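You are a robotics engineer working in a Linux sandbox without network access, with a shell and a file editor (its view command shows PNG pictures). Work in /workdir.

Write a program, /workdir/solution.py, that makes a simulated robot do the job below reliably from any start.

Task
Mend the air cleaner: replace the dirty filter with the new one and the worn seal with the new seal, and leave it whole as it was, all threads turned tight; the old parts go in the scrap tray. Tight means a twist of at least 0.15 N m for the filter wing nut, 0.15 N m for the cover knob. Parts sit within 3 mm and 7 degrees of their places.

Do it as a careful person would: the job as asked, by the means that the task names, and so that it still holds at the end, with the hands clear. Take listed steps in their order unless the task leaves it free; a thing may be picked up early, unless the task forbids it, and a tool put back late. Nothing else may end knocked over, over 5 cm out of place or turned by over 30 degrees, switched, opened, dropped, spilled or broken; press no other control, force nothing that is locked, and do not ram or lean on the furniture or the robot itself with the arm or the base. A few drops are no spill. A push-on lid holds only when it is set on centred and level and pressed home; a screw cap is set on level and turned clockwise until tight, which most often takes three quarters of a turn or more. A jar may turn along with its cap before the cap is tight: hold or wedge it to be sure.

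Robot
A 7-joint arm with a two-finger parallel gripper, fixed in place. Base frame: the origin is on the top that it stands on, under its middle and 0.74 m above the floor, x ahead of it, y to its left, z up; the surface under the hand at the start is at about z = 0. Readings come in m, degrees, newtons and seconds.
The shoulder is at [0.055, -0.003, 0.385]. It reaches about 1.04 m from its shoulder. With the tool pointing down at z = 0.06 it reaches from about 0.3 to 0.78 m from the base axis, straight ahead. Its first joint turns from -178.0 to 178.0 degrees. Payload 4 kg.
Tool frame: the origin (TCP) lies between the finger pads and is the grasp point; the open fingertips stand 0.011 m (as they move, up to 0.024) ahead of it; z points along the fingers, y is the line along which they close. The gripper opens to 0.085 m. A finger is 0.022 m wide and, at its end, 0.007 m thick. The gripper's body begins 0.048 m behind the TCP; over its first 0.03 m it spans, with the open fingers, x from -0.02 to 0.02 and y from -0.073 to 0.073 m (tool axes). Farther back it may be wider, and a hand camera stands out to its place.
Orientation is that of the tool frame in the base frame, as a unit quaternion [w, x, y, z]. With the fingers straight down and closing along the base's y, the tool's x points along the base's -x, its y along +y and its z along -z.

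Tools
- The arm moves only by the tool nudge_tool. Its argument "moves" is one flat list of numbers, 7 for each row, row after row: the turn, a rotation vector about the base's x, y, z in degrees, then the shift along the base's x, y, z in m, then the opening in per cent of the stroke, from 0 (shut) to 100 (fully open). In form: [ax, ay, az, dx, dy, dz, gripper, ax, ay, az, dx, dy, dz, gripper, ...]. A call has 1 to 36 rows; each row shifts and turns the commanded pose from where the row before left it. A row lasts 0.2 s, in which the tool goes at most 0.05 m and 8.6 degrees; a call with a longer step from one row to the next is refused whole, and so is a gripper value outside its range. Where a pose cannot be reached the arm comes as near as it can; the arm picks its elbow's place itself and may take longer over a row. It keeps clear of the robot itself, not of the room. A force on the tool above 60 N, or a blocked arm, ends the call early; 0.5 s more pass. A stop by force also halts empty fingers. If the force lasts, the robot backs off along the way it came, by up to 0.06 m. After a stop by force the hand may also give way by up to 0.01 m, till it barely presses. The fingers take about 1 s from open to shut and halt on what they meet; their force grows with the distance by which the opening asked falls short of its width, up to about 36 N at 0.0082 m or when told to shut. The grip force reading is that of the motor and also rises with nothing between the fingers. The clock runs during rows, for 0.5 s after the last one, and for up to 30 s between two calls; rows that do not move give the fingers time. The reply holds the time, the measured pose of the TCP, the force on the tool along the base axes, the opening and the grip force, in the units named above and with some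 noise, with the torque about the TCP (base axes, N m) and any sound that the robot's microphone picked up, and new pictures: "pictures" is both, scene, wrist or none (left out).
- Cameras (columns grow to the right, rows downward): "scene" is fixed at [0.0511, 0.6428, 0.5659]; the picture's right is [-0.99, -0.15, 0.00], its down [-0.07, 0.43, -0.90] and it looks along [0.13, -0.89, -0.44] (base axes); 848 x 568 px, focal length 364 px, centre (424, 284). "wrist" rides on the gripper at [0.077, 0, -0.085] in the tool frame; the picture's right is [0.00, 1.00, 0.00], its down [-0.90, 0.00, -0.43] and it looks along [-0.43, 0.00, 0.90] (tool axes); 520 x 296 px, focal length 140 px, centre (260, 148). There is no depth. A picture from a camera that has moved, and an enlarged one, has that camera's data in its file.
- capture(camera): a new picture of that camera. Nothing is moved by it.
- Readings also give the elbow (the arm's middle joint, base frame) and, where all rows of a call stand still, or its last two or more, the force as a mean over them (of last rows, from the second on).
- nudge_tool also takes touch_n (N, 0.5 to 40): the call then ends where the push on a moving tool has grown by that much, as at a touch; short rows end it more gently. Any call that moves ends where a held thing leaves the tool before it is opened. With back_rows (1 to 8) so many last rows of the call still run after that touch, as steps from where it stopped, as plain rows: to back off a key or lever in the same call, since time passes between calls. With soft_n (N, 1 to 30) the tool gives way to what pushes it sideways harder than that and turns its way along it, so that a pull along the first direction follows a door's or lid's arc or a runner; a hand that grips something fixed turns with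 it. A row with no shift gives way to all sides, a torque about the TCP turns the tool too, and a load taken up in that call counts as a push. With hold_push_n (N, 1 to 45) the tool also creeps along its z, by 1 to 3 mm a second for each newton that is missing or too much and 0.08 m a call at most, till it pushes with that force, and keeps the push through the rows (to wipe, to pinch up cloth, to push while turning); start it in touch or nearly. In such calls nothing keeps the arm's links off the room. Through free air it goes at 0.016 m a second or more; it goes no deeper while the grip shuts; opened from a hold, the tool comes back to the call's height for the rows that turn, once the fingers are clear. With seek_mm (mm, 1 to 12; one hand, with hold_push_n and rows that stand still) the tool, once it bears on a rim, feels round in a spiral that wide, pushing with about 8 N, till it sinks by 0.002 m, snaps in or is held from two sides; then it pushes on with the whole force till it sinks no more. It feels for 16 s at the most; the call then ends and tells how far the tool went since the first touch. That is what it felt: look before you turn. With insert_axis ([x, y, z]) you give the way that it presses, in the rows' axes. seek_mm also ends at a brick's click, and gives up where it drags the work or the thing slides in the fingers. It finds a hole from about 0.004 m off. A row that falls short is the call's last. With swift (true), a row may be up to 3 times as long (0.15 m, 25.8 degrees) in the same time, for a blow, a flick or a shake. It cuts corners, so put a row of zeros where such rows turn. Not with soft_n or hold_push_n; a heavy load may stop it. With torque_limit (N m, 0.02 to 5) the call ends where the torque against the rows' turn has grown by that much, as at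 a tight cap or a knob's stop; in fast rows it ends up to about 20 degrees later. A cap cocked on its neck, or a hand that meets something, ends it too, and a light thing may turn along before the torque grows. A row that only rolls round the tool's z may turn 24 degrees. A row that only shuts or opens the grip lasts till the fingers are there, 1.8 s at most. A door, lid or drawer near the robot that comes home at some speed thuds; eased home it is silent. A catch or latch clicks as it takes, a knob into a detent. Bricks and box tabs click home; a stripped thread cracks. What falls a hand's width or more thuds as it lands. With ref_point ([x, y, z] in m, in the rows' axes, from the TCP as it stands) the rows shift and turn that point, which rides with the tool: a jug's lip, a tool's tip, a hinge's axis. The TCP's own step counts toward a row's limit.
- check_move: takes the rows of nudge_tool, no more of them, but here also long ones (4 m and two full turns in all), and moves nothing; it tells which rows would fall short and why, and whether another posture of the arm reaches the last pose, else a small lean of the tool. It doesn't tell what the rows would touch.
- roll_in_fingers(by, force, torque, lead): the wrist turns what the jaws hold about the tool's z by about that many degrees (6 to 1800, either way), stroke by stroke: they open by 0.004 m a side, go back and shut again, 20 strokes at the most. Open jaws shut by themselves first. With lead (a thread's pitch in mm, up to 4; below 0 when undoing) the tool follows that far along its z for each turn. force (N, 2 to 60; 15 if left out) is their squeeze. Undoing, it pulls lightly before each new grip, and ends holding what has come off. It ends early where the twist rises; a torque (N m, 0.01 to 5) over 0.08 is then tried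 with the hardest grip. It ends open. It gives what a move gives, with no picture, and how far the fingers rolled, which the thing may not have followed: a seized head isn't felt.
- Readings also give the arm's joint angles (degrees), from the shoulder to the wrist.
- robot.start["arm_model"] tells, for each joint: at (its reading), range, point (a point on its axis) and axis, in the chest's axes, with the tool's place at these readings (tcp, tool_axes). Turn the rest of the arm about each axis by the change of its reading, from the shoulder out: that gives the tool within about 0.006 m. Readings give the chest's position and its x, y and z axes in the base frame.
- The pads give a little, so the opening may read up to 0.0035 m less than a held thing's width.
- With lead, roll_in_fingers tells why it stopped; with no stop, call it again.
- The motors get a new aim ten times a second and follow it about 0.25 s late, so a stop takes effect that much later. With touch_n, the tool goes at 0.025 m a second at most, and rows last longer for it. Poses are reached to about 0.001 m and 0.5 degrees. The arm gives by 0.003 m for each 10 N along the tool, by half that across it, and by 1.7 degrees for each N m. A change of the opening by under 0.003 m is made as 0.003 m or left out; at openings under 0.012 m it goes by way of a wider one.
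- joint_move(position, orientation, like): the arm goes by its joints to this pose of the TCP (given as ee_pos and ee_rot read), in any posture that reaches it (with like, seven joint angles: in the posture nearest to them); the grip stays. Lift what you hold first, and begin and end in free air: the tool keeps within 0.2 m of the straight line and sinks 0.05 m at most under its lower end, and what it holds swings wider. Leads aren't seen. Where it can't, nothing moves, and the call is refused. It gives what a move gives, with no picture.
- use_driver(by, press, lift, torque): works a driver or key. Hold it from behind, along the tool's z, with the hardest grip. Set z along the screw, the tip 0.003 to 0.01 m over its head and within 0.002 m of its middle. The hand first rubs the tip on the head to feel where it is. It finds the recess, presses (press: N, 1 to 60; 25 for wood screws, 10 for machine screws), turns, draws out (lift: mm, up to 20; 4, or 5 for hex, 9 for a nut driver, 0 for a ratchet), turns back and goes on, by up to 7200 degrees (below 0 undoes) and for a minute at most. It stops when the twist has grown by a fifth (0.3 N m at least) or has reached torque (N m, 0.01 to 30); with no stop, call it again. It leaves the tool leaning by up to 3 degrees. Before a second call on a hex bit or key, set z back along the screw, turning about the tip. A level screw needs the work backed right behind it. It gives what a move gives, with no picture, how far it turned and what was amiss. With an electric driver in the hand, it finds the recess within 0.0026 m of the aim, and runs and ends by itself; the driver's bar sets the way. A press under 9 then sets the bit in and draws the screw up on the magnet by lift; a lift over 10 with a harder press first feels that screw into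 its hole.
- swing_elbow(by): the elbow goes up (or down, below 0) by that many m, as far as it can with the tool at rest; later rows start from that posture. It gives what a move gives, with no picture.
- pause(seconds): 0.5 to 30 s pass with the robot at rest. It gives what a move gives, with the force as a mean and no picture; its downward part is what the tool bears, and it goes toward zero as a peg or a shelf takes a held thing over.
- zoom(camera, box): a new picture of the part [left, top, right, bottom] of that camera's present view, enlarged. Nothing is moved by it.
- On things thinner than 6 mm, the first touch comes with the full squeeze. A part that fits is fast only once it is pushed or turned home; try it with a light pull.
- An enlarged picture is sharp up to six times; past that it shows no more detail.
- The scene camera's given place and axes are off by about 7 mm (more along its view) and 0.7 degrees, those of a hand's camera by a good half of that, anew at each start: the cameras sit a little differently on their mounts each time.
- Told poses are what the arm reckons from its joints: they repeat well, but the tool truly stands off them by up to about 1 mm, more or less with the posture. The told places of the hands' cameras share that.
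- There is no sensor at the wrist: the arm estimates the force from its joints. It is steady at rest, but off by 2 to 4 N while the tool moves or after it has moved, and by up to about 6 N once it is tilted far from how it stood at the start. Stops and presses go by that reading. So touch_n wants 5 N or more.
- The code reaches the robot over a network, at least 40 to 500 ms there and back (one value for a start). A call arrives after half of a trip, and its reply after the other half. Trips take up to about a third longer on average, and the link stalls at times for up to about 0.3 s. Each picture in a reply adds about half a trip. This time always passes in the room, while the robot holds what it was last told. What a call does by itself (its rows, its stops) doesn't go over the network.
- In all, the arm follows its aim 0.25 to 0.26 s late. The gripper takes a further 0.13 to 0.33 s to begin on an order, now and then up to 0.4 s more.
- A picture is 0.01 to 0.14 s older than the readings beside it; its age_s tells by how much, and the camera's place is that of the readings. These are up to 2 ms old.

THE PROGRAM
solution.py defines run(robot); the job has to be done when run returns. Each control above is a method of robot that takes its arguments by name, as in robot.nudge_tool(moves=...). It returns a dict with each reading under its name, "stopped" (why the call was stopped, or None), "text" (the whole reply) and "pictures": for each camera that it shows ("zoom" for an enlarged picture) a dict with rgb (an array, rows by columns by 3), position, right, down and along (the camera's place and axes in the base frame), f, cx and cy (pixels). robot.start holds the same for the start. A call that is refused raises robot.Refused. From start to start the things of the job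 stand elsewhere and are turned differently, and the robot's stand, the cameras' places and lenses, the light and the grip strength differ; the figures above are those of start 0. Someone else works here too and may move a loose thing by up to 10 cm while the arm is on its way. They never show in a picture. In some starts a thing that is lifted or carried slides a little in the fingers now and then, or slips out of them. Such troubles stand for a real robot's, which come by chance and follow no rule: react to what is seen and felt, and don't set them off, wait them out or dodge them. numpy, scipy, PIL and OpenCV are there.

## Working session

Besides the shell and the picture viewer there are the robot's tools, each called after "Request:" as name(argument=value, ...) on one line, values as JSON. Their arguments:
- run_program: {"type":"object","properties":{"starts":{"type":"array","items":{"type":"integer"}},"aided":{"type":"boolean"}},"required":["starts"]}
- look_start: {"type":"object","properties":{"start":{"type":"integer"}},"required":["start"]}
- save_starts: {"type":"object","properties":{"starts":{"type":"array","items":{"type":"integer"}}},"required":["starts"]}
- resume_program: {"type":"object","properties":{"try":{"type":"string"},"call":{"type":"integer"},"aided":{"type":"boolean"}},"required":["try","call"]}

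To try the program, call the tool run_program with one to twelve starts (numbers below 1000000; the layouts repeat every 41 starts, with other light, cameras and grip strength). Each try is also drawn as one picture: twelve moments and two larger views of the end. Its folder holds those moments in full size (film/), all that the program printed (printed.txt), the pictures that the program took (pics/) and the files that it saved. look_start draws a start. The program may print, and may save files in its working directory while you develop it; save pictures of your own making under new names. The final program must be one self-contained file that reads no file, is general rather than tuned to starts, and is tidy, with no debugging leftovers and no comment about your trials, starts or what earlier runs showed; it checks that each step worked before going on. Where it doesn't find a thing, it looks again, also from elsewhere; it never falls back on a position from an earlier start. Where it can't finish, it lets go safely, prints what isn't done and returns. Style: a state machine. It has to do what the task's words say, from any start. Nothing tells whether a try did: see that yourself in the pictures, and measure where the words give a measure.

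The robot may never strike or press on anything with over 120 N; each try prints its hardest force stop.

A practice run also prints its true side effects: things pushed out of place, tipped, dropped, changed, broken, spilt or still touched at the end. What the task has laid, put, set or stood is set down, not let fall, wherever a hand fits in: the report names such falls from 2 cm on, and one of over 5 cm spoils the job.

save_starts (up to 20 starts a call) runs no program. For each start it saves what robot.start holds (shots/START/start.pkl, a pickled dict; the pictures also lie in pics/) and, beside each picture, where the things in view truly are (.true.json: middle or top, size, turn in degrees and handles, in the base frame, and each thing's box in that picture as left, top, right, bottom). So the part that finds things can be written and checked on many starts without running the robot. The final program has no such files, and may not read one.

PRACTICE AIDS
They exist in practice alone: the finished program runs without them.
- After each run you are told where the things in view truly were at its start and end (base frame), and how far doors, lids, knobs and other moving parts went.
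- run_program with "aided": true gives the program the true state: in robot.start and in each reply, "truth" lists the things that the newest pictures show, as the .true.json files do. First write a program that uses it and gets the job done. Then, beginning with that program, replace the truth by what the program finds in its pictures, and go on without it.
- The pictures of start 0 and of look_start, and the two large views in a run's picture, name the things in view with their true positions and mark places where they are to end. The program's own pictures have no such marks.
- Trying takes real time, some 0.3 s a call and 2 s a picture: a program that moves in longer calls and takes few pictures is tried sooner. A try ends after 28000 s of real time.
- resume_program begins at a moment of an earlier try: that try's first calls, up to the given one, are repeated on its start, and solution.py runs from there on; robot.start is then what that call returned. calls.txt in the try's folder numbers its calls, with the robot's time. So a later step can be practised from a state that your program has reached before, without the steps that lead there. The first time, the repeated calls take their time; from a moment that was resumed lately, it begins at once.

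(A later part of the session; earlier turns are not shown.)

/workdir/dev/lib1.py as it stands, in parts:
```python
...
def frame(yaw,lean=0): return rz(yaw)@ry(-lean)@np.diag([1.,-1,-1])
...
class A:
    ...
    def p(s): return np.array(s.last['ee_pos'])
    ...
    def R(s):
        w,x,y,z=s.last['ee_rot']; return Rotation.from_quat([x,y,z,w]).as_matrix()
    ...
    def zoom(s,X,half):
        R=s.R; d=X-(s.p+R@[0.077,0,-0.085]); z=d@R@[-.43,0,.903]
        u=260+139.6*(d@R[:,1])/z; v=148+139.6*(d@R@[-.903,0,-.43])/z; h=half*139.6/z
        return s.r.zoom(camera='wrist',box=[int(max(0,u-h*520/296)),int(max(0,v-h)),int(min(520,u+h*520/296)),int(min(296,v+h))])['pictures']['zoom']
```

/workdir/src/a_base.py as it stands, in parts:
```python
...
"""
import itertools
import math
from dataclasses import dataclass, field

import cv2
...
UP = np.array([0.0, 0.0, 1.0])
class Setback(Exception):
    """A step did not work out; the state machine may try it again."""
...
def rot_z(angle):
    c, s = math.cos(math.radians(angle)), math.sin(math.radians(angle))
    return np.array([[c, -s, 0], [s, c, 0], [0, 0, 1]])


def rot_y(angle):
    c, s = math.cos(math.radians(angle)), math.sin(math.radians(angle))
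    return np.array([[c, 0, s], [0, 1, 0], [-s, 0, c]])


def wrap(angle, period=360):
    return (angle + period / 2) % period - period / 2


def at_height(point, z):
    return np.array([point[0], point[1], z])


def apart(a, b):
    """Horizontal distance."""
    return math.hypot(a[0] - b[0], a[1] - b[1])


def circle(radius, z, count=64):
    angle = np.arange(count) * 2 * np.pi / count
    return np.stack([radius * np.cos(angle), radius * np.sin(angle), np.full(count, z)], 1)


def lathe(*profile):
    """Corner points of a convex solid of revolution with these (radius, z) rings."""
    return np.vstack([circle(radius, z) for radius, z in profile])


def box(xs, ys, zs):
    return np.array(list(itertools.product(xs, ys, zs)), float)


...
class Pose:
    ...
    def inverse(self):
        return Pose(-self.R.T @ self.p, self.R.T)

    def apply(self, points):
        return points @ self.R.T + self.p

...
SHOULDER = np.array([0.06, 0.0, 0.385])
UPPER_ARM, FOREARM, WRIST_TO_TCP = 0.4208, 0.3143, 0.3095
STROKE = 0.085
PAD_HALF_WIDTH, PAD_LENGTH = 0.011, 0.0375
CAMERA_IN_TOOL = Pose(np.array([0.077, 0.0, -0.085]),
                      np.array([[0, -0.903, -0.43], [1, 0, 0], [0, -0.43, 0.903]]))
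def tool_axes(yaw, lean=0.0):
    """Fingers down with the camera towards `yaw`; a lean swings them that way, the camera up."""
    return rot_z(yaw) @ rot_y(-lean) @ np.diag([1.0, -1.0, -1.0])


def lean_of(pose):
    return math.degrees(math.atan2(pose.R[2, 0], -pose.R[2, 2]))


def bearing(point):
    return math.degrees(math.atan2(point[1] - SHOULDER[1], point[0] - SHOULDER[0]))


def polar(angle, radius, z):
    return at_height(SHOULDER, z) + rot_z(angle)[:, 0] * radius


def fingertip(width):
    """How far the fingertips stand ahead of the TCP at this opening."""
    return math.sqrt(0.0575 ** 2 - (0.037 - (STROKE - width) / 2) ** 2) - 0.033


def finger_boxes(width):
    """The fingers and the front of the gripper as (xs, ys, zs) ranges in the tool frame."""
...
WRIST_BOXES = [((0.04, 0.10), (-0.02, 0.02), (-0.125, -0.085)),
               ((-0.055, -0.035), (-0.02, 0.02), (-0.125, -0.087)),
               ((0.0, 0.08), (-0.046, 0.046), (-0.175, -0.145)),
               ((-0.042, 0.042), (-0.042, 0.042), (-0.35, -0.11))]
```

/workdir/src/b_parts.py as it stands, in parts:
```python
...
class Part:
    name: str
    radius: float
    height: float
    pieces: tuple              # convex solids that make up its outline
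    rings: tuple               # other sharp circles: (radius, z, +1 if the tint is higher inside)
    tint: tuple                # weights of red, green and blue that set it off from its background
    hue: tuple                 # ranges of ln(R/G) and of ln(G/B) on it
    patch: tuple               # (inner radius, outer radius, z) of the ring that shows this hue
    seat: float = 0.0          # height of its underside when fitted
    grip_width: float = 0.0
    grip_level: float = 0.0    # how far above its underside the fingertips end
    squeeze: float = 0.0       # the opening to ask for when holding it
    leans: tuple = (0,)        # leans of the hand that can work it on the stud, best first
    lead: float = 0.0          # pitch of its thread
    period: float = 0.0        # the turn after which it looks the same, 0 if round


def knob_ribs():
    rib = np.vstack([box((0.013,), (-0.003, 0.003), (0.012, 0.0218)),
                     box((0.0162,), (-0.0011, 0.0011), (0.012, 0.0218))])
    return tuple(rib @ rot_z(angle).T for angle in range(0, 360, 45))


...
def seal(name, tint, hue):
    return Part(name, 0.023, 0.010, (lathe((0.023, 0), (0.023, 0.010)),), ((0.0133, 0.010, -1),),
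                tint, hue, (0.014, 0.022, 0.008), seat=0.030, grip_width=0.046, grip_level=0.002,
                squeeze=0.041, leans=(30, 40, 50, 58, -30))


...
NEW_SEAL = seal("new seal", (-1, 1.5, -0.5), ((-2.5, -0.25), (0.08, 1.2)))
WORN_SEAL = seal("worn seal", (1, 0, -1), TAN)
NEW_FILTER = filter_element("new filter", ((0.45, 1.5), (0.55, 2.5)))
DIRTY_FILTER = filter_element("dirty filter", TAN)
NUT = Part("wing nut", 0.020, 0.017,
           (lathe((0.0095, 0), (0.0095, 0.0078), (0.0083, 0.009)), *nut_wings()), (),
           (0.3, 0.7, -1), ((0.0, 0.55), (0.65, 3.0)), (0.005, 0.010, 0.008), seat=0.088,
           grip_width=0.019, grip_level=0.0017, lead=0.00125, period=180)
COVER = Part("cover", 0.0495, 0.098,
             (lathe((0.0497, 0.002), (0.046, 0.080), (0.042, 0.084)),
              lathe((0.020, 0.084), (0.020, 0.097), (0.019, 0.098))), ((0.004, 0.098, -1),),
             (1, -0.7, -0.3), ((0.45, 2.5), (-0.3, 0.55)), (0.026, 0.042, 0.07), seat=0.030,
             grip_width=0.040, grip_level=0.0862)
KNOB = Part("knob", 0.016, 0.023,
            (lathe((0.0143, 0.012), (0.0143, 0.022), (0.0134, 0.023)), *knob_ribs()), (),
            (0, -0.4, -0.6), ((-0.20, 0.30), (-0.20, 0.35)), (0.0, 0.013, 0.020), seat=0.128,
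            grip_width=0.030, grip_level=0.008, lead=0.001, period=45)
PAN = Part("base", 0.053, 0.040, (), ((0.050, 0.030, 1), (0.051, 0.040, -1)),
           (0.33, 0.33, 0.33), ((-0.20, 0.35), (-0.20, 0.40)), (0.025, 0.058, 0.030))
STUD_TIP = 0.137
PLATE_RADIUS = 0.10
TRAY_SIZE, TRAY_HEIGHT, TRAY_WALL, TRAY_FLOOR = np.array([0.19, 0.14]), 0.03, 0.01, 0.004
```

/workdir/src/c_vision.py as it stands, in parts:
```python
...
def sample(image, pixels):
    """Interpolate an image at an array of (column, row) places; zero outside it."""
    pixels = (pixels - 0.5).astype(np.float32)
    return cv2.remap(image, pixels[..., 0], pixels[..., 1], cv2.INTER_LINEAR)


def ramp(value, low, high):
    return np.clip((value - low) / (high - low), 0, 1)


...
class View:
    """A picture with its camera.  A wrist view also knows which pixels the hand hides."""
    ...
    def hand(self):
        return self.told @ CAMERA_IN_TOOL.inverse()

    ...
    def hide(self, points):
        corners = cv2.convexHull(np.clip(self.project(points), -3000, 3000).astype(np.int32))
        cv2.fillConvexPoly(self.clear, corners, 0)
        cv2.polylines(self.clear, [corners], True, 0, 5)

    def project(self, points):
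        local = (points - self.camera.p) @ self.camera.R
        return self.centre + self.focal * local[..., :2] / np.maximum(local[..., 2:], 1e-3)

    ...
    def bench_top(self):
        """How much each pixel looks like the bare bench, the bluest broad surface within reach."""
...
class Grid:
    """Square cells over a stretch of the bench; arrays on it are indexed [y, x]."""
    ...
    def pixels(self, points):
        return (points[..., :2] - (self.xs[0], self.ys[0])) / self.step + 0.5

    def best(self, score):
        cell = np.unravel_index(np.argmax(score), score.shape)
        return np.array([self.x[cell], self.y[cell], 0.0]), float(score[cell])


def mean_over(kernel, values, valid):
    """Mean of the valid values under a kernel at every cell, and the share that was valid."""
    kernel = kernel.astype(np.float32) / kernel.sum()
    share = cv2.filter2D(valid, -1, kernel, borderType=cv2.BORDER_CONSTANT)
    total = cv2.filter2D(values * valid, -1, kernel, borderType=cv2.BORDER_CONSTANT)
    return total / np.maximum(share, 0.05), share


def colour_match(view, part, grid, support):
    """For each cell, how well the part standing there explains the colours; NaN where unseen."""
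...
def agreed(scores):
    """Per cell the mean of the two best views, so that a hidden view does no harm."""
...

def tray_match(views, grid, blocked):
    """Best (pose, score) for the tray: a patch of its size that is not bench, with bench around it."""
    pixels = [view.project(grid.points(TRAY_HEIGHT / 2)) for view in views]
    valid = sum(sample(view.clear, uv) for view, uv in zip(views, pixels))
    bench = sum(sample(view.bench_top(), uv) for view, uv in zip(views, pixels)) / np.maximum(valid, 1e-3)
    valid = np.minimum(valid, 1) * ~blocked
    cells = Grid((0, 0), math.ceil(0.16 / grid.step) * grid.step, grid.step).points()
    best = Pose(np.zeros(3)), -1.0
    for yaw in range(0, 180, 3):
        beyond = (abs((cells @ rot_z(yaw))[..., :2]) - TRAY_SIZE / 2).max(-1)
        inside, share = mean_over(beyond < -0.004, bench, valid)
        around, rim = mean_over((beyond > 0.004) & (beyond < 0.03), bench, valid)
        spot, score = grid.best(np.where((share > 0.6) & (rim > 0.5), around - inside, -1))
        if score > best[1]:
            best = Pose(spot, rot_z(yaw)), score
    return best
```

View /workdir/view/b.png

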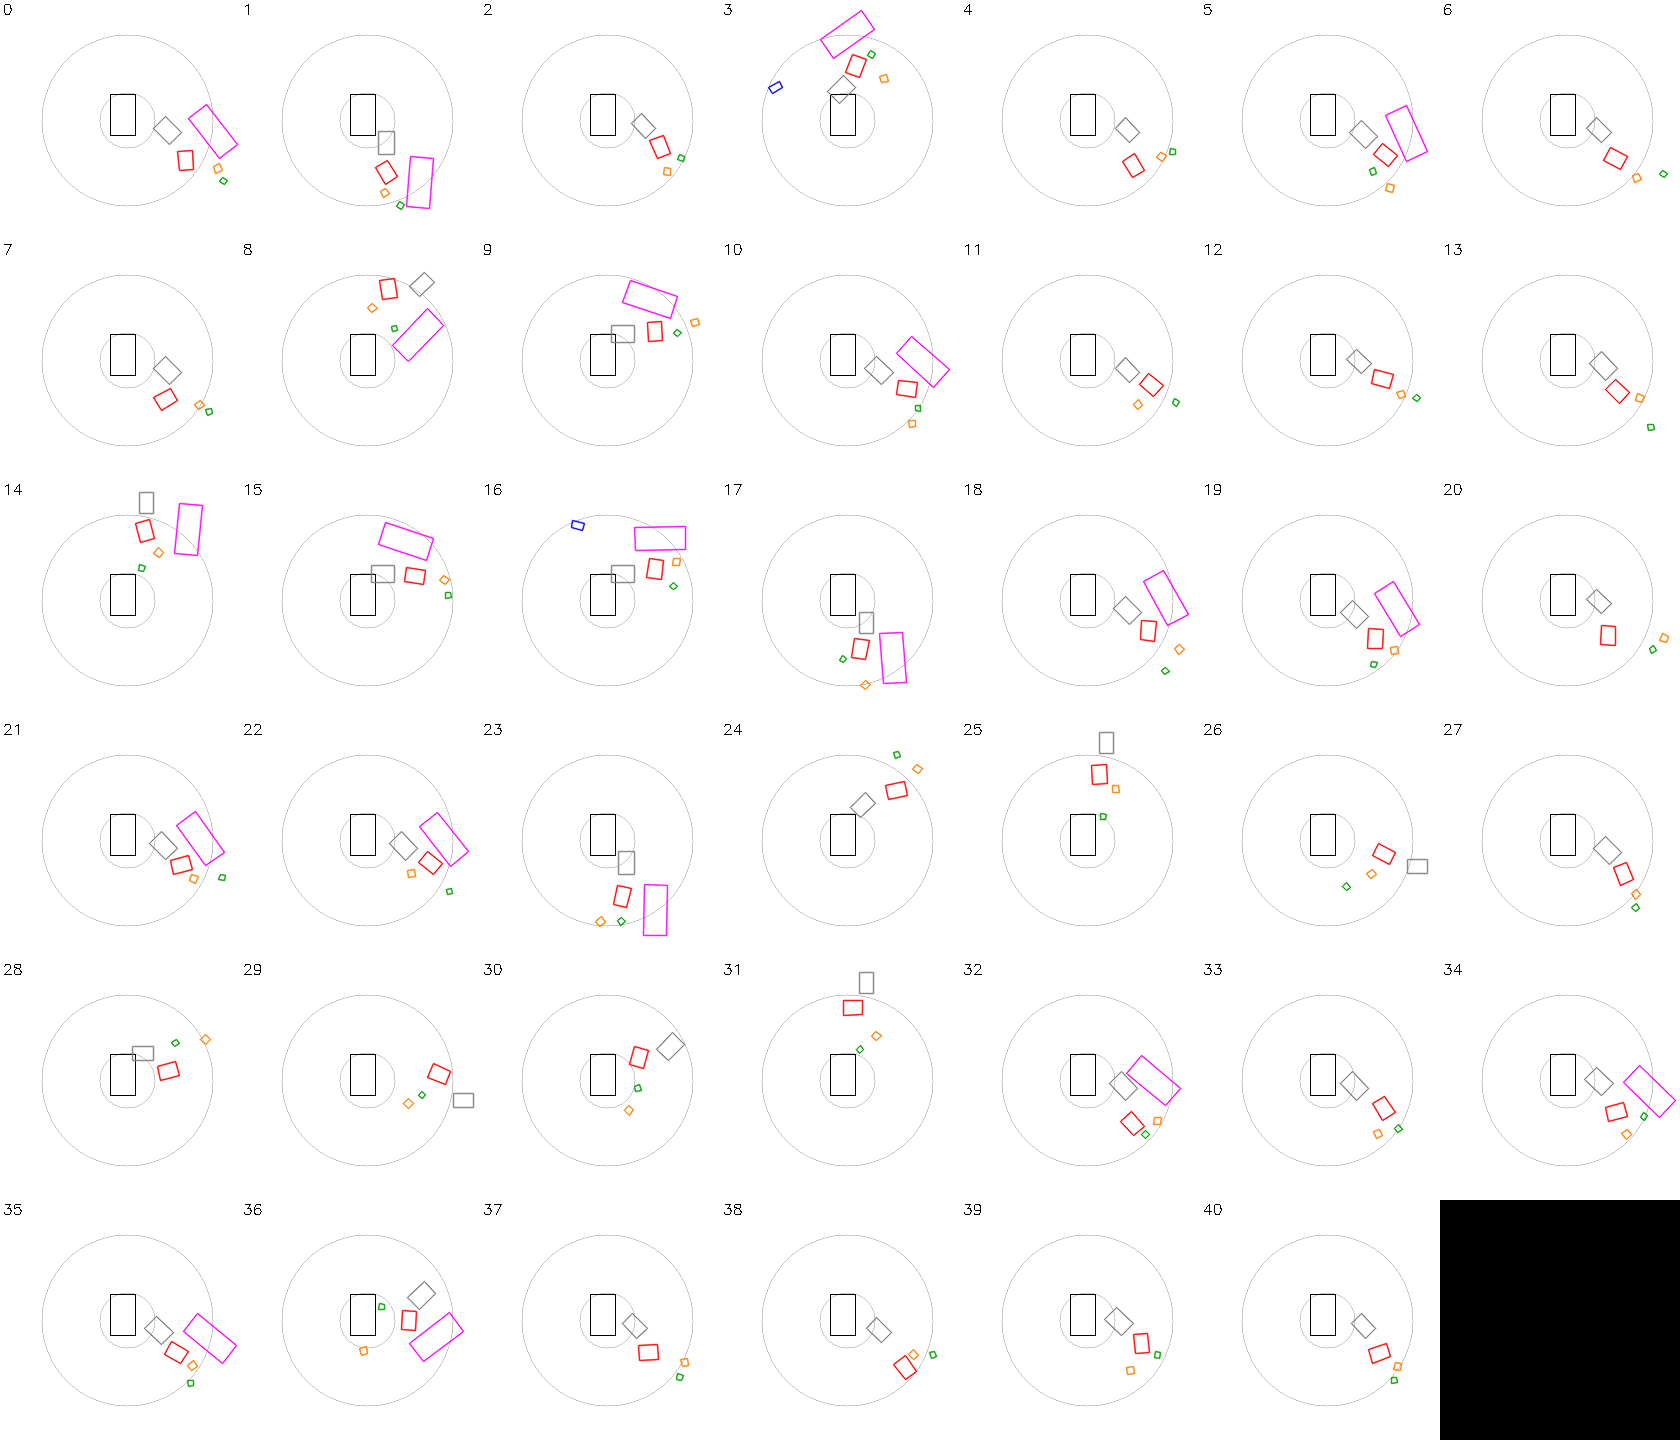

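View /workdir/view/a.jpg

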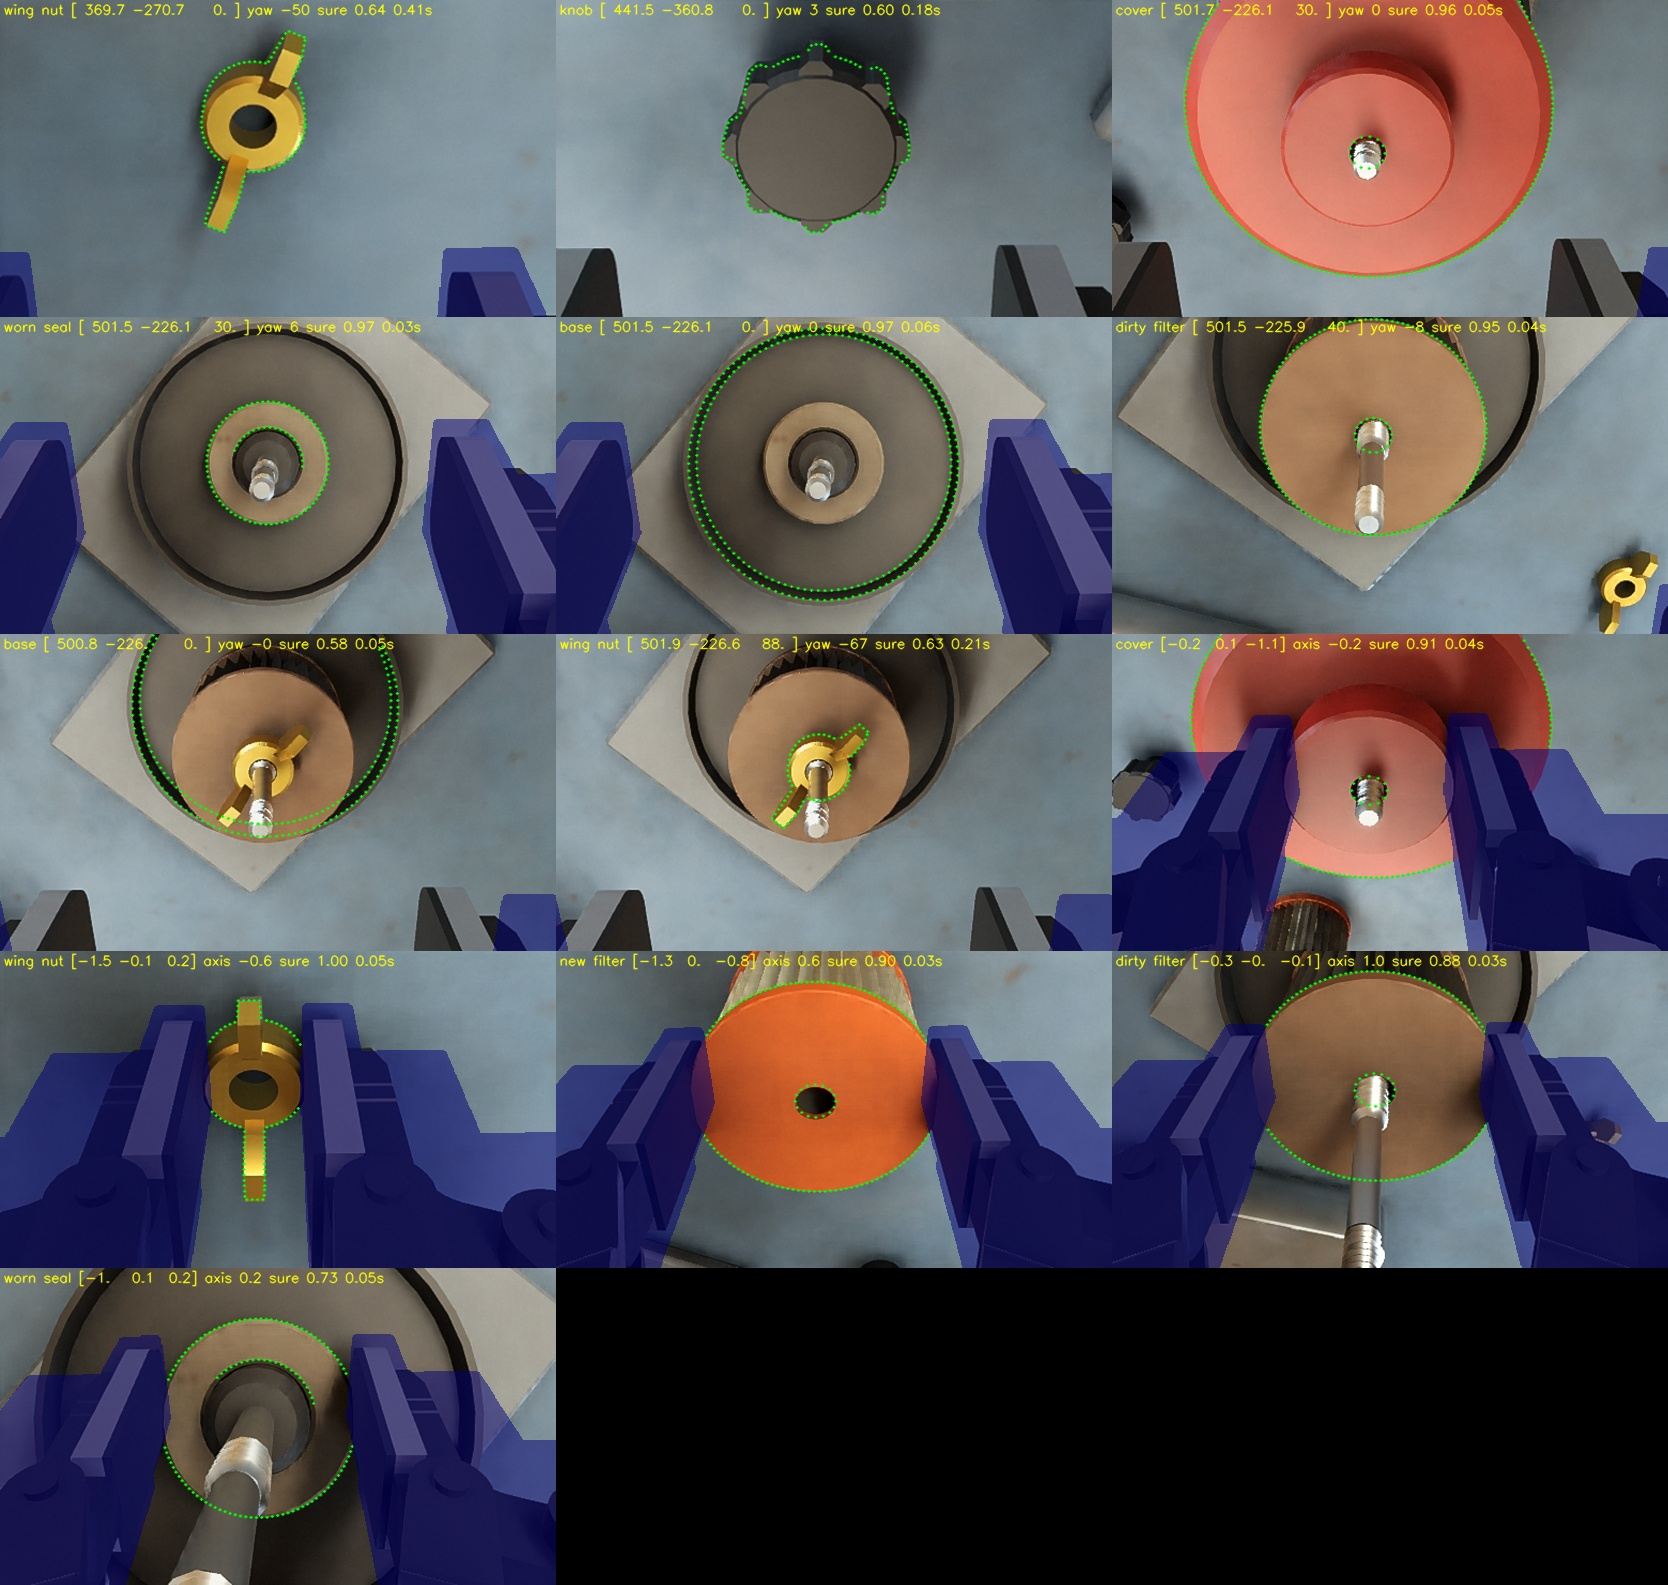

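```bash
cd /workdir && python - <<'E'
import re
a=open('src/a_base.py').read()
a=a.replace("import itertools\nimport math\nfrom dataclasses import dataclass, field\n","import functools\nimport itertools\nimport math\nfrom dataclasses import dataclass, field\nfrom enum import Enum, auto\n")
open('src/a_base.py','w').write(a)
b=open('src/b_parts.py').read()
b=b.replace("for angle in range(0, 360, 45))","for angle in np.arange(22.5, 360, 45))")
b=b.replace("    lead: float = 0.0          # pitch of its thread\n","    lead: float = 0.0          # pitch of its thread\n    free_run: float = 0.0      # how far above its seat it rests before its thread or push fit takes\n")
b=b.replace("squeeze=0.041, leans=(30, 40, 50, 58, -30))","squeeze=0.041, leans=(30, 40, 50, 58, -30), free_run=0.012)")
b=b.replace("lead=0.00125, period=180)","lead=0.00125, free_run=0.007, period=180)")
b=b.replace("lead=0.001, period=45)","lead=0.001, free_run=0.0065, period=45)")
b+='''

@functools.cache
def grip_on(part, lean):
    """Pose of the tool in the frame of an upright part that it holds with this lean."""
    axes, tip = tool_axes(0, lean), fingertip(part.grip_width)
    pad = box(np.linspace(-PAD_HALF_WIDTH, PAD_HALF_WIDTH, 23), (0,),
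              np.linspace(tip - PAD_LENGTH, tip, 38)) @ axes.T
    level = part.grip_level - pad[:, 2].min()
    return Pose(np.array([-pad[pad[:, 2] + level <= part.height, 0].mean(), 0, level]), axes)


def envelope(part):
    return lathe((part.radius, 0), (part.radius, part.height))[::4]
'''
open('src/b_parts.py','w').write(b)
c=open('src/c_vision.py').read()
c=c.replace("def tray_match(views, grid, blocked):","def tray_match(views, grid):").replace("valid = np.minimum(valid, 1) * ~blocked","valid = np.minimum(valid, 1)").replace("(share > 0.6) & (rim > 0.5)","(share > 0.45) & (rim > 0.35)")
open('src/c_vision.py','w').write(c)
E
cat > src/d_bench.py <<'E'


# ---------------------------------------------------------------------------------------------
# The work place
# ---------------------------------------------------------------------------------------------

@dataclass
class Solid:
    """An upright prism from the bench to `top`: a rectangle with these half sides, grown by a radius."""
    pose: Pose
    top: float
    radius: float = 0.0
    half: tuple = (0.0, 0.0)

    def beside(self, points):
        local = abs((points - self.pose.p) @ self.pose.R)[..., :2] - self.half
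        return np.linalg.norm(np.maximum(local, 0), axis=-1) + np.minimum(local.max(-1), 0) - self.radius

    def distance(self, points):
        beside, above = self.beside(points), points[..., 2] - self.top
        return np.where((beside > 0) & (above > 0), np.hypot(beside, above), np.maximum(beside, above))

    def corners(self, margin=0.0):
        (x, y), ring = self.half, circle(self.radius + margin, 0, 16)
        corners = box((-x, x), (-y, y), (0, self.top))[:, None] + ring
        return Pose(at_height(self.pose.p, 0), self.pose.R).apply(corners.reshape(-1, 3))


ROBOT_STAND = [Solid(Pose(np.array([0.0225, 0.0425, 0])), 0.10, half=(0.1025, 0.1675)),
               Solid(Pose(SHOULDER), 0.30, 0.055), Solid(Pose(np.array([-0.05, 0.17, 0])), 0.30, 0.04)]


def arm_posture(hand):
    """The wrist and the elbow (kept up) for this tool pose, and the degrees left to a joint's limit."""
    wrist = hand.p - WRIST_TO_TCP * hand.R[:, 2]
    span = np.linalg.norm(wrist - SHOULDER)
    cosine = (span ** 2 - UPPER_ARM ** 2 - FOREARM ** 2) / (2 * UPPER_ARM * FOREARM)
    bend = math.acos(min(1.0, max(-1.0, cosine)))
    tilt = (math.atan2(apart(wrist, SHOULDER), wrist[2] - SHOULDER[2])
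            - math.atan2(FOREARM * math.sin(bend), UPPER_ARM + FOREARM * math.cos(bend)))
    upper_arm = rot_z(bearing(wrist)) @ rot_y(math.degrees(tilt))
    forearm = hand.R.T @ upper_arm @ rot_y(math.degrees(bend))[:, 2]
    flex, roll = math.acos(min(1.0, forearm[2])), math.atan2(forearm[1], forearm[0])
    margin = min(145 - math.degrees(bend), (UPPER_ARM + FOREARM - span) * 600,
                 117 - math.degrees(flex), 175 - abs(math.degrees(roll)) if flex > 0.3 else 90,
                 math.degrees(flex) - 5, 112 - abs(bearing(wrist)))
    return wrist, SHOULDER + UPPER_ARM * upper_arm[:, 2], margin


@functools.cache
def hand_points(width):
    """Points all over the hand, in the tool frame."""
    return np.vstack([box(*(np.linspace(low, high, 2 + int(abs(high - low) / 0.035)) for low, high in ranges))
                      for ranges in finger_boxes(width) + WRIST_BOXES])


class Bench:
    """Where things are, and how much room they leave."""

    LEVELS = np.arange(0, 0.40, 0.01)
    TALLEST = 0.28

    def __init__(self):
        self.grid = Grid((0.25, 0), (0.9, 1.05), 0.01)
        self.stud = None
        self.tray = None
        self.stack = [WORN_SEAL, DIRTY_FILTER, NUT, COVER, KNOB]
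        self.loose = {}
        self.bare = np.ones(self.grid.x.shape, np.float32)
        self.room = np.ones((len(self.LEVELS), *self.grid.x.shape))

    def solids(self, without=()):
        """The known things; `without` names parts, PAN (the whole cleaner) or Goal.TRAY to leave out."""
        found = ROBOT_STAND + [Solid(pose, pose.p[2] + part.height, part.radius)
                               for part, pose in self.loose.items() if part not in without]
        if self.stud is not None and PAN not in without:
            middle = Pose(self.stud)
            found += [Solid(middle, 0.015, PLATE_RADIUS), Solid(middle, PAN.height, PAN.radius),
                      Solid(middle, STUD_TIP, 0.008)]
            found += [Solid(middle, part.seat + part.height, part.radius) for part in self.stack]
        if self.tray is not None and Goal.TRAY not in without:
            x, y = (TRAY_SIZE - TRAY_WALL) / 2
            for middle, half in (((x, 0), (0, y)), ((-x, 0), (0, y)), ((0, y), (x, 0)), ((0, -y), (x, 0))):
                found.append(Solid(self.tray @ Pose(at_height(middle, 0)), TRAY_HEIGHT, TRAY_WALL / 2, half))
        return found

    def tray_block(self):
        return Solid(self.tray, TRAY_HEIGHT, half=TRAY_SIZE / 2)

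    def in_tray(self, point):
        return self.tray_block().beside(point) < -TRAY_WALL

    def mask(self, view, without=()):
        """Hide the known things in a view."""
        for solid in self.solids(without):
            if solid.top < view.camera.p[2] - 0.05:
                view.hide(solid.corners(0.003))
        return view

    def chart_bare(self, views):
        """Map the bare bench: all that some view shows as such."""
        seen = np.max([sample(view.bench_top(), view.project(self.grid.points())) for view in views], axis=0)
        self.bare = ndimage.binary_opening(seen > 0.6, iterations=2).astype(np.float32)

    def chart_room(self, views):
        """Map the distance to unknown things, which fill all space that no line of sight has crossed."""
        free = np.zeros(self.room.shape, bool)
        for view in views:
            backdrop = view.bench_top()
            for solid in self.solids()[:1] + self.solids()[len(ROBOT_STAND):] + [self.tray_block()]:
                corners = np.clip(view.project(solid.corners(0.015)), -3000, 3000).astype(np.int32)
                cv2.fillConvexPoly(backdrop, cv2.convexHull(corners), 1)
            backdrop = cv2.morphologyEx(backdrop * view.clear, cv2.MORPH_OPEN, np.ones((5, 5)))
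            free |= np.array([sample(backdrop, view.project(self.grid.points(z))) > 0.5 for z in self.LEVELS])
        free[self.LEVELS > self.TALLEST] = True
        filled = np.logical_and.accumulate(~ndimage.binary_opening(free, np.ones((3, 1, 1))), axis=0)
        filled &= ndimage.binary_opening(filled[2])
        self.room = (ndimage.distance_transform_edt(~filled) - ndimage.distance_transform_edt(filled)) * 0.01

    def awkwardness(self, hand, points, solids):
        """Zero for a tool pose with ample reach and room for these points of it; over 4 for a bad one."""
        wrist, elbow, margin = arm_posture(hand)
        forearm = np.linspace(wrist, elbow, 6)[:4, None] + box(*[(-0.035, 0.035)] * 3)
        points = np.vstack([hand.apply(points), *forearm])
        cells = np.c_[points[:, 2] / 0.01, self.grid.pixels(points)[:, ::-1] - 0.5]
        unknown = ndimage.map_coordinates(self.room, cells.T, order=1, mode="nearest").min()
        known = min(solid.distance(points).min() for solid in solids)
        return (5 * max(0, 1 - margin / 12) ** 2 + 5 * max(0, 1 - known / 0.02) ** 2
                + 2 * float(np.clip(1 - unknown / 0.04, 0, 2)) ** 2)

    def spot(self, part, views, near=None, rejected=()):
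        """The most likely place of a part, by its colour and the bare bench around it, and its score."""
        step = max(0.0025, part.radius / 8)
        grid = Grid((0.25, 0), (0.9, 1.05), step) if near is None else Grid(near, 0.25, step)
        support = COVER.seat if part is COVER and part in self.stack else 0.0
        score = agreed([colour_match(view, part, grid, support) for view in views])
        reach = Grid((0, 0), 0.16, 0.01).distance((0, 0)) - (PLATE_RADIUS if support or part is PAN else part.radius)
        around, _ = mean_over((reach > 0.015) & (reach < 0.05), self.bare, np.ones_like(self.bare))
        score *= 0.4 + 0.6 * ramp(sample(around, self.grid.pixels(grid.points())), 0.2, 0.7)
        for place in rejected:
            score[grid.distance(place) < part.radius + 0.015] = -1
        place, score = grid.best(score)
        return at_height(place, support), score

    def parking(self, part, rejected=()):
        """Good places to set a part aside: near the cleaner, with room all round and out of the way."""
        cells = self.grid.points()
        room = ndimage.distance_transform_edt(self.bare) * self.grid.step
        for solid in self.solids((part,)) + [self.tray_block()]:
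            room = np.minimum(room, solid.beside(cells))
        for other, pose in self.loose.items():
            if other in (NEW_SEAL, NEW_FILTER) and part is COVER:
                lane = Pose(pose.p, rot_z(bearing(pose.p))) @ Pose(np.array([-0.08, 0, 0]))
                room = np.minimum(room, Solid(lane, 0, half=(0.08, 0.02)).beside(cells))
        for place in rejected:
            room = np.minimum(room, self.grid.distance(place))
        reach = self.grid.distance(SHOULDER)
        score = (np.minimum(room - part.radius, 0.075) - 0.06 * self.grid.distance(self.stud)
                 - np.maximum(0, abs(reach - 0.47) - 0.14))
        score[abs(np.arctan2(self.grid.y, self.grid.x - SHOULDER[0])) > math.radians(98)] = -1
        places = []
        for _ in range(4):
            places.append(self.grid.best(score)[0])
            score[self.grid.distance(places[-1]) < 0.03] = -1
        return places

    def tray_places(self, part):
        """Free places for a part in the tray; the first part leaves room for the second."""
        x, y = TRAY_SIZE / 2 - TRAY_WALL - part.radius - 0.011
        places = self.tray.apply(box(np.linspace(-x, x, 5), (-y, 0, y), (TRAY_FLOOR,)))
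        others = [pose.p for other, pose in self.loose.items() if other is not part and self.in_tray(pose.p)]
        if not others:
            return [place for place in places if apart(place, self.tray.p) >= x - 0.001]
        return [place for place in places if all(apart(place, other) > 0.062 for other in others)]
E
cat > src/e_arm.py <<'E'


# ---------------------------------------------------------------------------------------------
# Moving
# ---------------------------------------------------------------------------------------------

FAST, CARRY, GENTLE, SLOW, CREEP = 0.04, 0.02, 0.01, 0.003, 0.001    # metres a row


def turn_between(a, b):
    return Rotation.from_matrix(b.R @ a.R.T).as_rotvec(degrees=True)


def straight(start, end):
    turn = turn_between(start, end)
    return lambda s: Pose(start.p + s * (end.p - start.p),
                          Rotation.from_rotvec(s * turn, degrees=True).as_matrix() @ start.R)


def swing(start, end, roll=0.0):
    """The way between two tool poses on which the wrist goes round the shoulder and unwinds `roll`."""
    def coordinates(pose, roll):
        wrist = pose.p - WRIST_TO_TCP * pose.R[:, 2]
        angle = bearing(wrist)
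        return np.array([angle, apart(wrist, SHOULDER), pose.p[2],
                         roll + wrap(pose.yaw - angle - roll), lean_of(pose)])

    first, last = coordinates(start, roll), coordinates(end, 0)

    def way(s):
        angle, radius, z, yaw, lean = first + s * (last - first)
        axes = tool_axes(angle + yaw, lean)
        return Pose(at_height(polar(angle, radius, 0) + WRIST_TO_TCP * axes[:, 2], z), axes)

    return way


class Arm:
    """The robot's controls.  Rows add to the commanded pose, so that is tracked as `aim`."""

    def __init__(self, robot):
        self.robot, self.reading = robot, robot.start
        self.aim, self.opening = self.pose, STROKE
        self.lens = robot.start["pictures"]["wrist"]
        self.mount = np.zeros(6)

    @property
    def pose(self):
        w, *xyz = self.reading["ee_rot"]
        return Pose(np.array(self.reading["ee_pos"]), Rotation.from_quat([*xyz, w]).as_matrix())

    @property
    def width(self):
        return self.reading["width"]

    @property
    def twist(self):
        return self.reading["torque"][2]

    @property
    def roll(self):
        return self.reading["joint angles"][6]

    def rows(self, poses):
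        return [float(value) for a, b in zip([self.aim] + poses, poses)
                for value in (*turn_between(a, b), *(b.p - a.p), 100 * self.opening / STROKE)]

    def follow(self, poses, **guard):
        """One row to each pose.  True if the guard (a touch or a torque) ended the move."""
        self.reading = self.robot.nudge_tool(moves=self.rows(poses), **guard)
        stopped = self.reading["stopped"] or next((key for key in self.reading if "out of reach" in key), None)
        self.aim = self.pose if stopped else poses[-1]
        if stopped and not (guard and "asked" in stopped):
            raise Setback(stopped)
        return bool(stopped)

    def glide(self, way, pace, **guard):
        """Follow way(0) to way(1) with a soft start and end.  True if the guard ended the move."""
        marks = [way(s) for s in np.linspace(0, 1, 13)]
        length = 12 * max(max(np.linalg.norm(b.p - a.p) / pace,
                              np.linalg.norm(turn_between(a, b)) / min(7.5, 300 * pace))
                          for a, b in zip(marks, marks[1:]))
        calls = math.ceil(length / 34)
        count = math.ceil(length / max(calls, 1)) + 2
        steps = np.minimum(3, np.minimum(np.arange(count), np.arange(count)[::-1]) + 1)
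        return any(self.follow([way((call + share) / calls) for share in np.cumsum(steps) / steps.sum()], **guard)
                   for call in range(calls))

    def go(self, target, pace, **guard):
        return self.glide(straight(self.aim, target), pace, **guard)

    def settle(self, target, pace=GENTLE):
        """Go to a pose in free air and take out what the readings show to be left."""
        self.go(target, pace)
        if np.linalg.norm(self.pose.p - target.p) > 0.0007 or np.linalg.norm(turn_between(self.pose, target)) > 0.5:
            self.aim = self.pose
            self.go(target, GENTLE)

    def feel(self, target, pace, force=6):
        """Go straight towards a pose.  True if something stopped the tool twice at the same place."""
        stop = None
        while self.go(target, pace if stop is None else min(pace, 0.002), touch_n=force):
            if stop is not None and np.linalg.norm(self.pose.p - stop) < 0.0012:
                return True
            stop = self.pose.p
        return False

    def screw(self, axis, angle, lead=0.0, pace=15, **guard):
        """Turn about an upright axis, following a thread.  True if the guard ended the move."""
        pivot, start = Pose(axis), Pose(-axis) @ self.aim
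        turns = np.linspace(0, angle, math.ceil(abs(angle) / pace) + 1)[1:]
        poses = [pivot @ Pose(UP * lead * turn / 360, rot_z(turn)) @ start for turn in turns]
        return bool(poses) and self.follow(poses, **guard)

    def grip(self, opening):
        self.opening = min(opening, STROKE)
        self.follow([self.aim])

    def raise_elbow(self):
        if abs(self.reading["joint angles"][2]) > 25:
            self.reading = self.robot.swing_elbow(by=0.3)

    def can_follow(self, poses):
        return "would fall short" not in self.robot.check_move(moves=self.rows(poses))

    def look(self):
        return View(self.robot.capture(camera="wrist")["pictures"]["wrist"], self.mount, self.width)

    def look_from_scene(self):
        return View(self.robot.capture(camera="scene")["pictures"]["scene"])

    def close_up(self, point, half):
        """An enlarged wrist view that reaches `half` above and below a point."""
        camera = self.pose @ CAMERA_IN_TOOL
        x, y, depth = camera.inverse().apply(point) - self.mount[:3]
        size = np.array(self.lens["rgb"].shape[1::-1])
        reach = size / size[1] * np.clip(self.lens["f"] * half / depth, 25, size[1] / 2)
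        middle = np.array([self.lens["cx"], self.lens["cy"]]) + self.lens["f"] * np.array([x, y]) / depth
        middle = np.clip(middle, reach, size - reach)
        reply = self.robot.zoom(camera="wrist", box=[int(edge) for edge in (*(middle - reach), *(middle + reach))])
        return View(reply["pictures"]["zoom"], self.mount, self.width)
E
grep -h "stopped" runs/01[1-5]*/printed.txt | grep -o "'stopped': '[^']*'" | sort | uniq -c; head -c 1500 runs/014_start2/calls.txt; python --version; tail -25 runs/015_start2/printed.txt | cut -c1-260
```

```text
      1 'stopped': 'stopped in row 10: the torque grew by the amount asked; the '
      1 'stopped': 'stopped in row 12: the force on the tool changed by as much '
      1 'stopped': 'stopped in row 20: the force on the tool changed by as much '
      1 'stopped': 'stopped in row 21: the force on the tool changed by as much '
      1 'stopped': 'stopped in row 27: the force on the tool changed by as much '
      1 'stopped': 'stopped in row 30: the force on the tool changed by as much '
      2 'stopped': 'stopped in row 5: the force on the tool changed by as much a'
      1 'stopped': 'stopped in row 9: the force on the tool changed by as much a'
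      1 'stopped': 'the grip shut on nothing'
1 2.2 s nudge_tool
2 3.0 s nudge_tool
3 3.1 s zoom
4 3.2 s zoom
5 4.8 s nudge_tool
6 4.9 s zoom
7 6.8 s nudge_tool
8 6.9 s zoom
9 67.5 s roll_in_fingers
10 67.6 s capture
11 129.5 s roll_in_fingers
12 129.6 s capture
13 200.9 s roll_in_fingers
14 220.7 s roll_in_fingers
15 220.7 s capture
16 223.0 s nudge_tool
17 224.8 s nudge_tool
18 227.0 s nudge_tool
19 229.4 s nudge_tool
20 230.6 s nudge_tool
21 231.7 s nudge_tool
22 231.8 s zoom
23 233.7 s nudge_tool
24 236.2 s nudge_tool
25 236.3 s zoom
26 238.7 s nudge_tool
27 240.6 s nudge_tool
28 240.7 s zoom
29 242.9 s nudge_tool
30 245.4 s nudge_tool
31 245.6 s zoom
32 247.2 s nudge_tool
33 249.1 s nudge_tool
34 251.4 s nudge_tool
35 252.8 s nudge_tool
36 253.9 s nudge_tool
37 256.6 s nudge_tool
38 264.9 s joint_move
39 266.4 s nudge_tool
40 268.4 s nudge_tool
41 270.0 s nudge_tool
42 271.6 s nudge_tool
43 274.0 s nudge_tool
44 275.2 s nudge_tool
45 277.3 s nudge_tool
46 280.3 s nudge_tool
47 281.1 s nudge_tool
48 282.6 s nudge_tool
49 283.4 s nudge_tool
50 286.4 s nudge_tool
51 287.6 s nudge_tool
52 289.0 s nudge_tool
53 291.9 s nudge_tool
54 292.7 s nudge_tool
55 294.3 s nudge_tool
56 295.1 s nudge_tool
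57 298.0 s nudge_tool
58 299.2 s nudge_tool
59 300.6 s nudge_tool
60 303.6 s nudge_tool
61 304.3 s nudge_tool
62 305.9 s nudge_tool
63 306.7 s nudge_tool
64 309.7 s nudge_tool
65 310.8 s nudge_tool
66 312.2 s nudge_tool
67 315.2 s nudge_tool
68 315.9 s nudge_tool
69 317.5 s nudge_tool
70 319.0 s nudge_tool
71 322.0 s nudge_tool
72Python 3.13.15
hand 173.2 nut 16.0 z 0.097 base -68.0 T -0.18 w 0.0173  
hand 163.3 nut 6.0 z 0.096 base -68.0 T -0.11 w 0.0173  
hand 153.2 nut -4.0 z 0.096 base -68.0 T -0.10 w 0.0173  
hand 143.2 nut -14.0 z 0.096 base -68.0 T -0.07 w 0.0173  
hand 133.2 nut -24.0 z 0.096 base -68.0 T -0.10 w 0.0173  
hand 123.3 nut -34.0 z 0.096 base -68.0 T -0.05 w 0.0173  
hand 113.0 nut -44.0 z 0.096 base -68.0 T -0.02 w 0.0173  
hand 103.2 nut -54.0 z 0.096 base -68.0 T -0.18 w 0.0173  
hand 93.3 nut -64.0 z 0.096 base -68.0 T -0.24 w 0.0173  
hand 83.1 nut -74.0 z 0.096 base -68.0 T -0.14 w 0.0173  
hand 73.2 nut -84.0 z 0.096 base -68.0 T -0.26 w 0.0173  
hand 62.9 nut -95.0 z 0.096 base -68.0 T -0.14 w 0.0173  
nudge  t792.5 p[0.5007, -0.2248, 0.1118] yaw62.9 z[-0.003 -0.007] F[-0.27, -0.02, 2.25] T-0.14 w0.0497 ff0 j3,7 -15 -106 
hand -127.1 nut -104.0 z 0.096 base -68.0 T -0.16 w 0.0173  
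hand -137.2 nut -114.0 z 0.096 base -68.0 T -0.06 w 0.0173  
hand -146.9 nut -124.0 z 0.096 base -68.0 T 0.02 w 0.0176  
hand -156.8 nut -130.0 z 0.096 base -68.0 T 0.09 w 0.0176  
hand -166.4 nut -134.0 z 0.096 base -68.0 T 0.05 w 0.0184  
hand -176.3 nut -143.0 z 0.096 base -68.0 T 0.31 w 0.0184  
hand 174.0 nut -151.0 z 0.096 base -68.0 T 0.34 w 0.0187  
hand 164.3 nut -160.0 z 0.096 base -68.0 T 0.70 w 0.0191  
hand 154.3 nut -169.0 z 0.096 base -71.0 T 0.70 w 0.0194  
hand 144.3 nut -178.0 z 0.096 base -79.0 T 0.64 w 0.0202  
hand 133.8 nut 170.0 z 0.096 base -90.0 T 0.32 w 0.0191  
hand 123.9 nut 160.0 z 0.096 base -99.0 T 0.40 w 0.0194  
```

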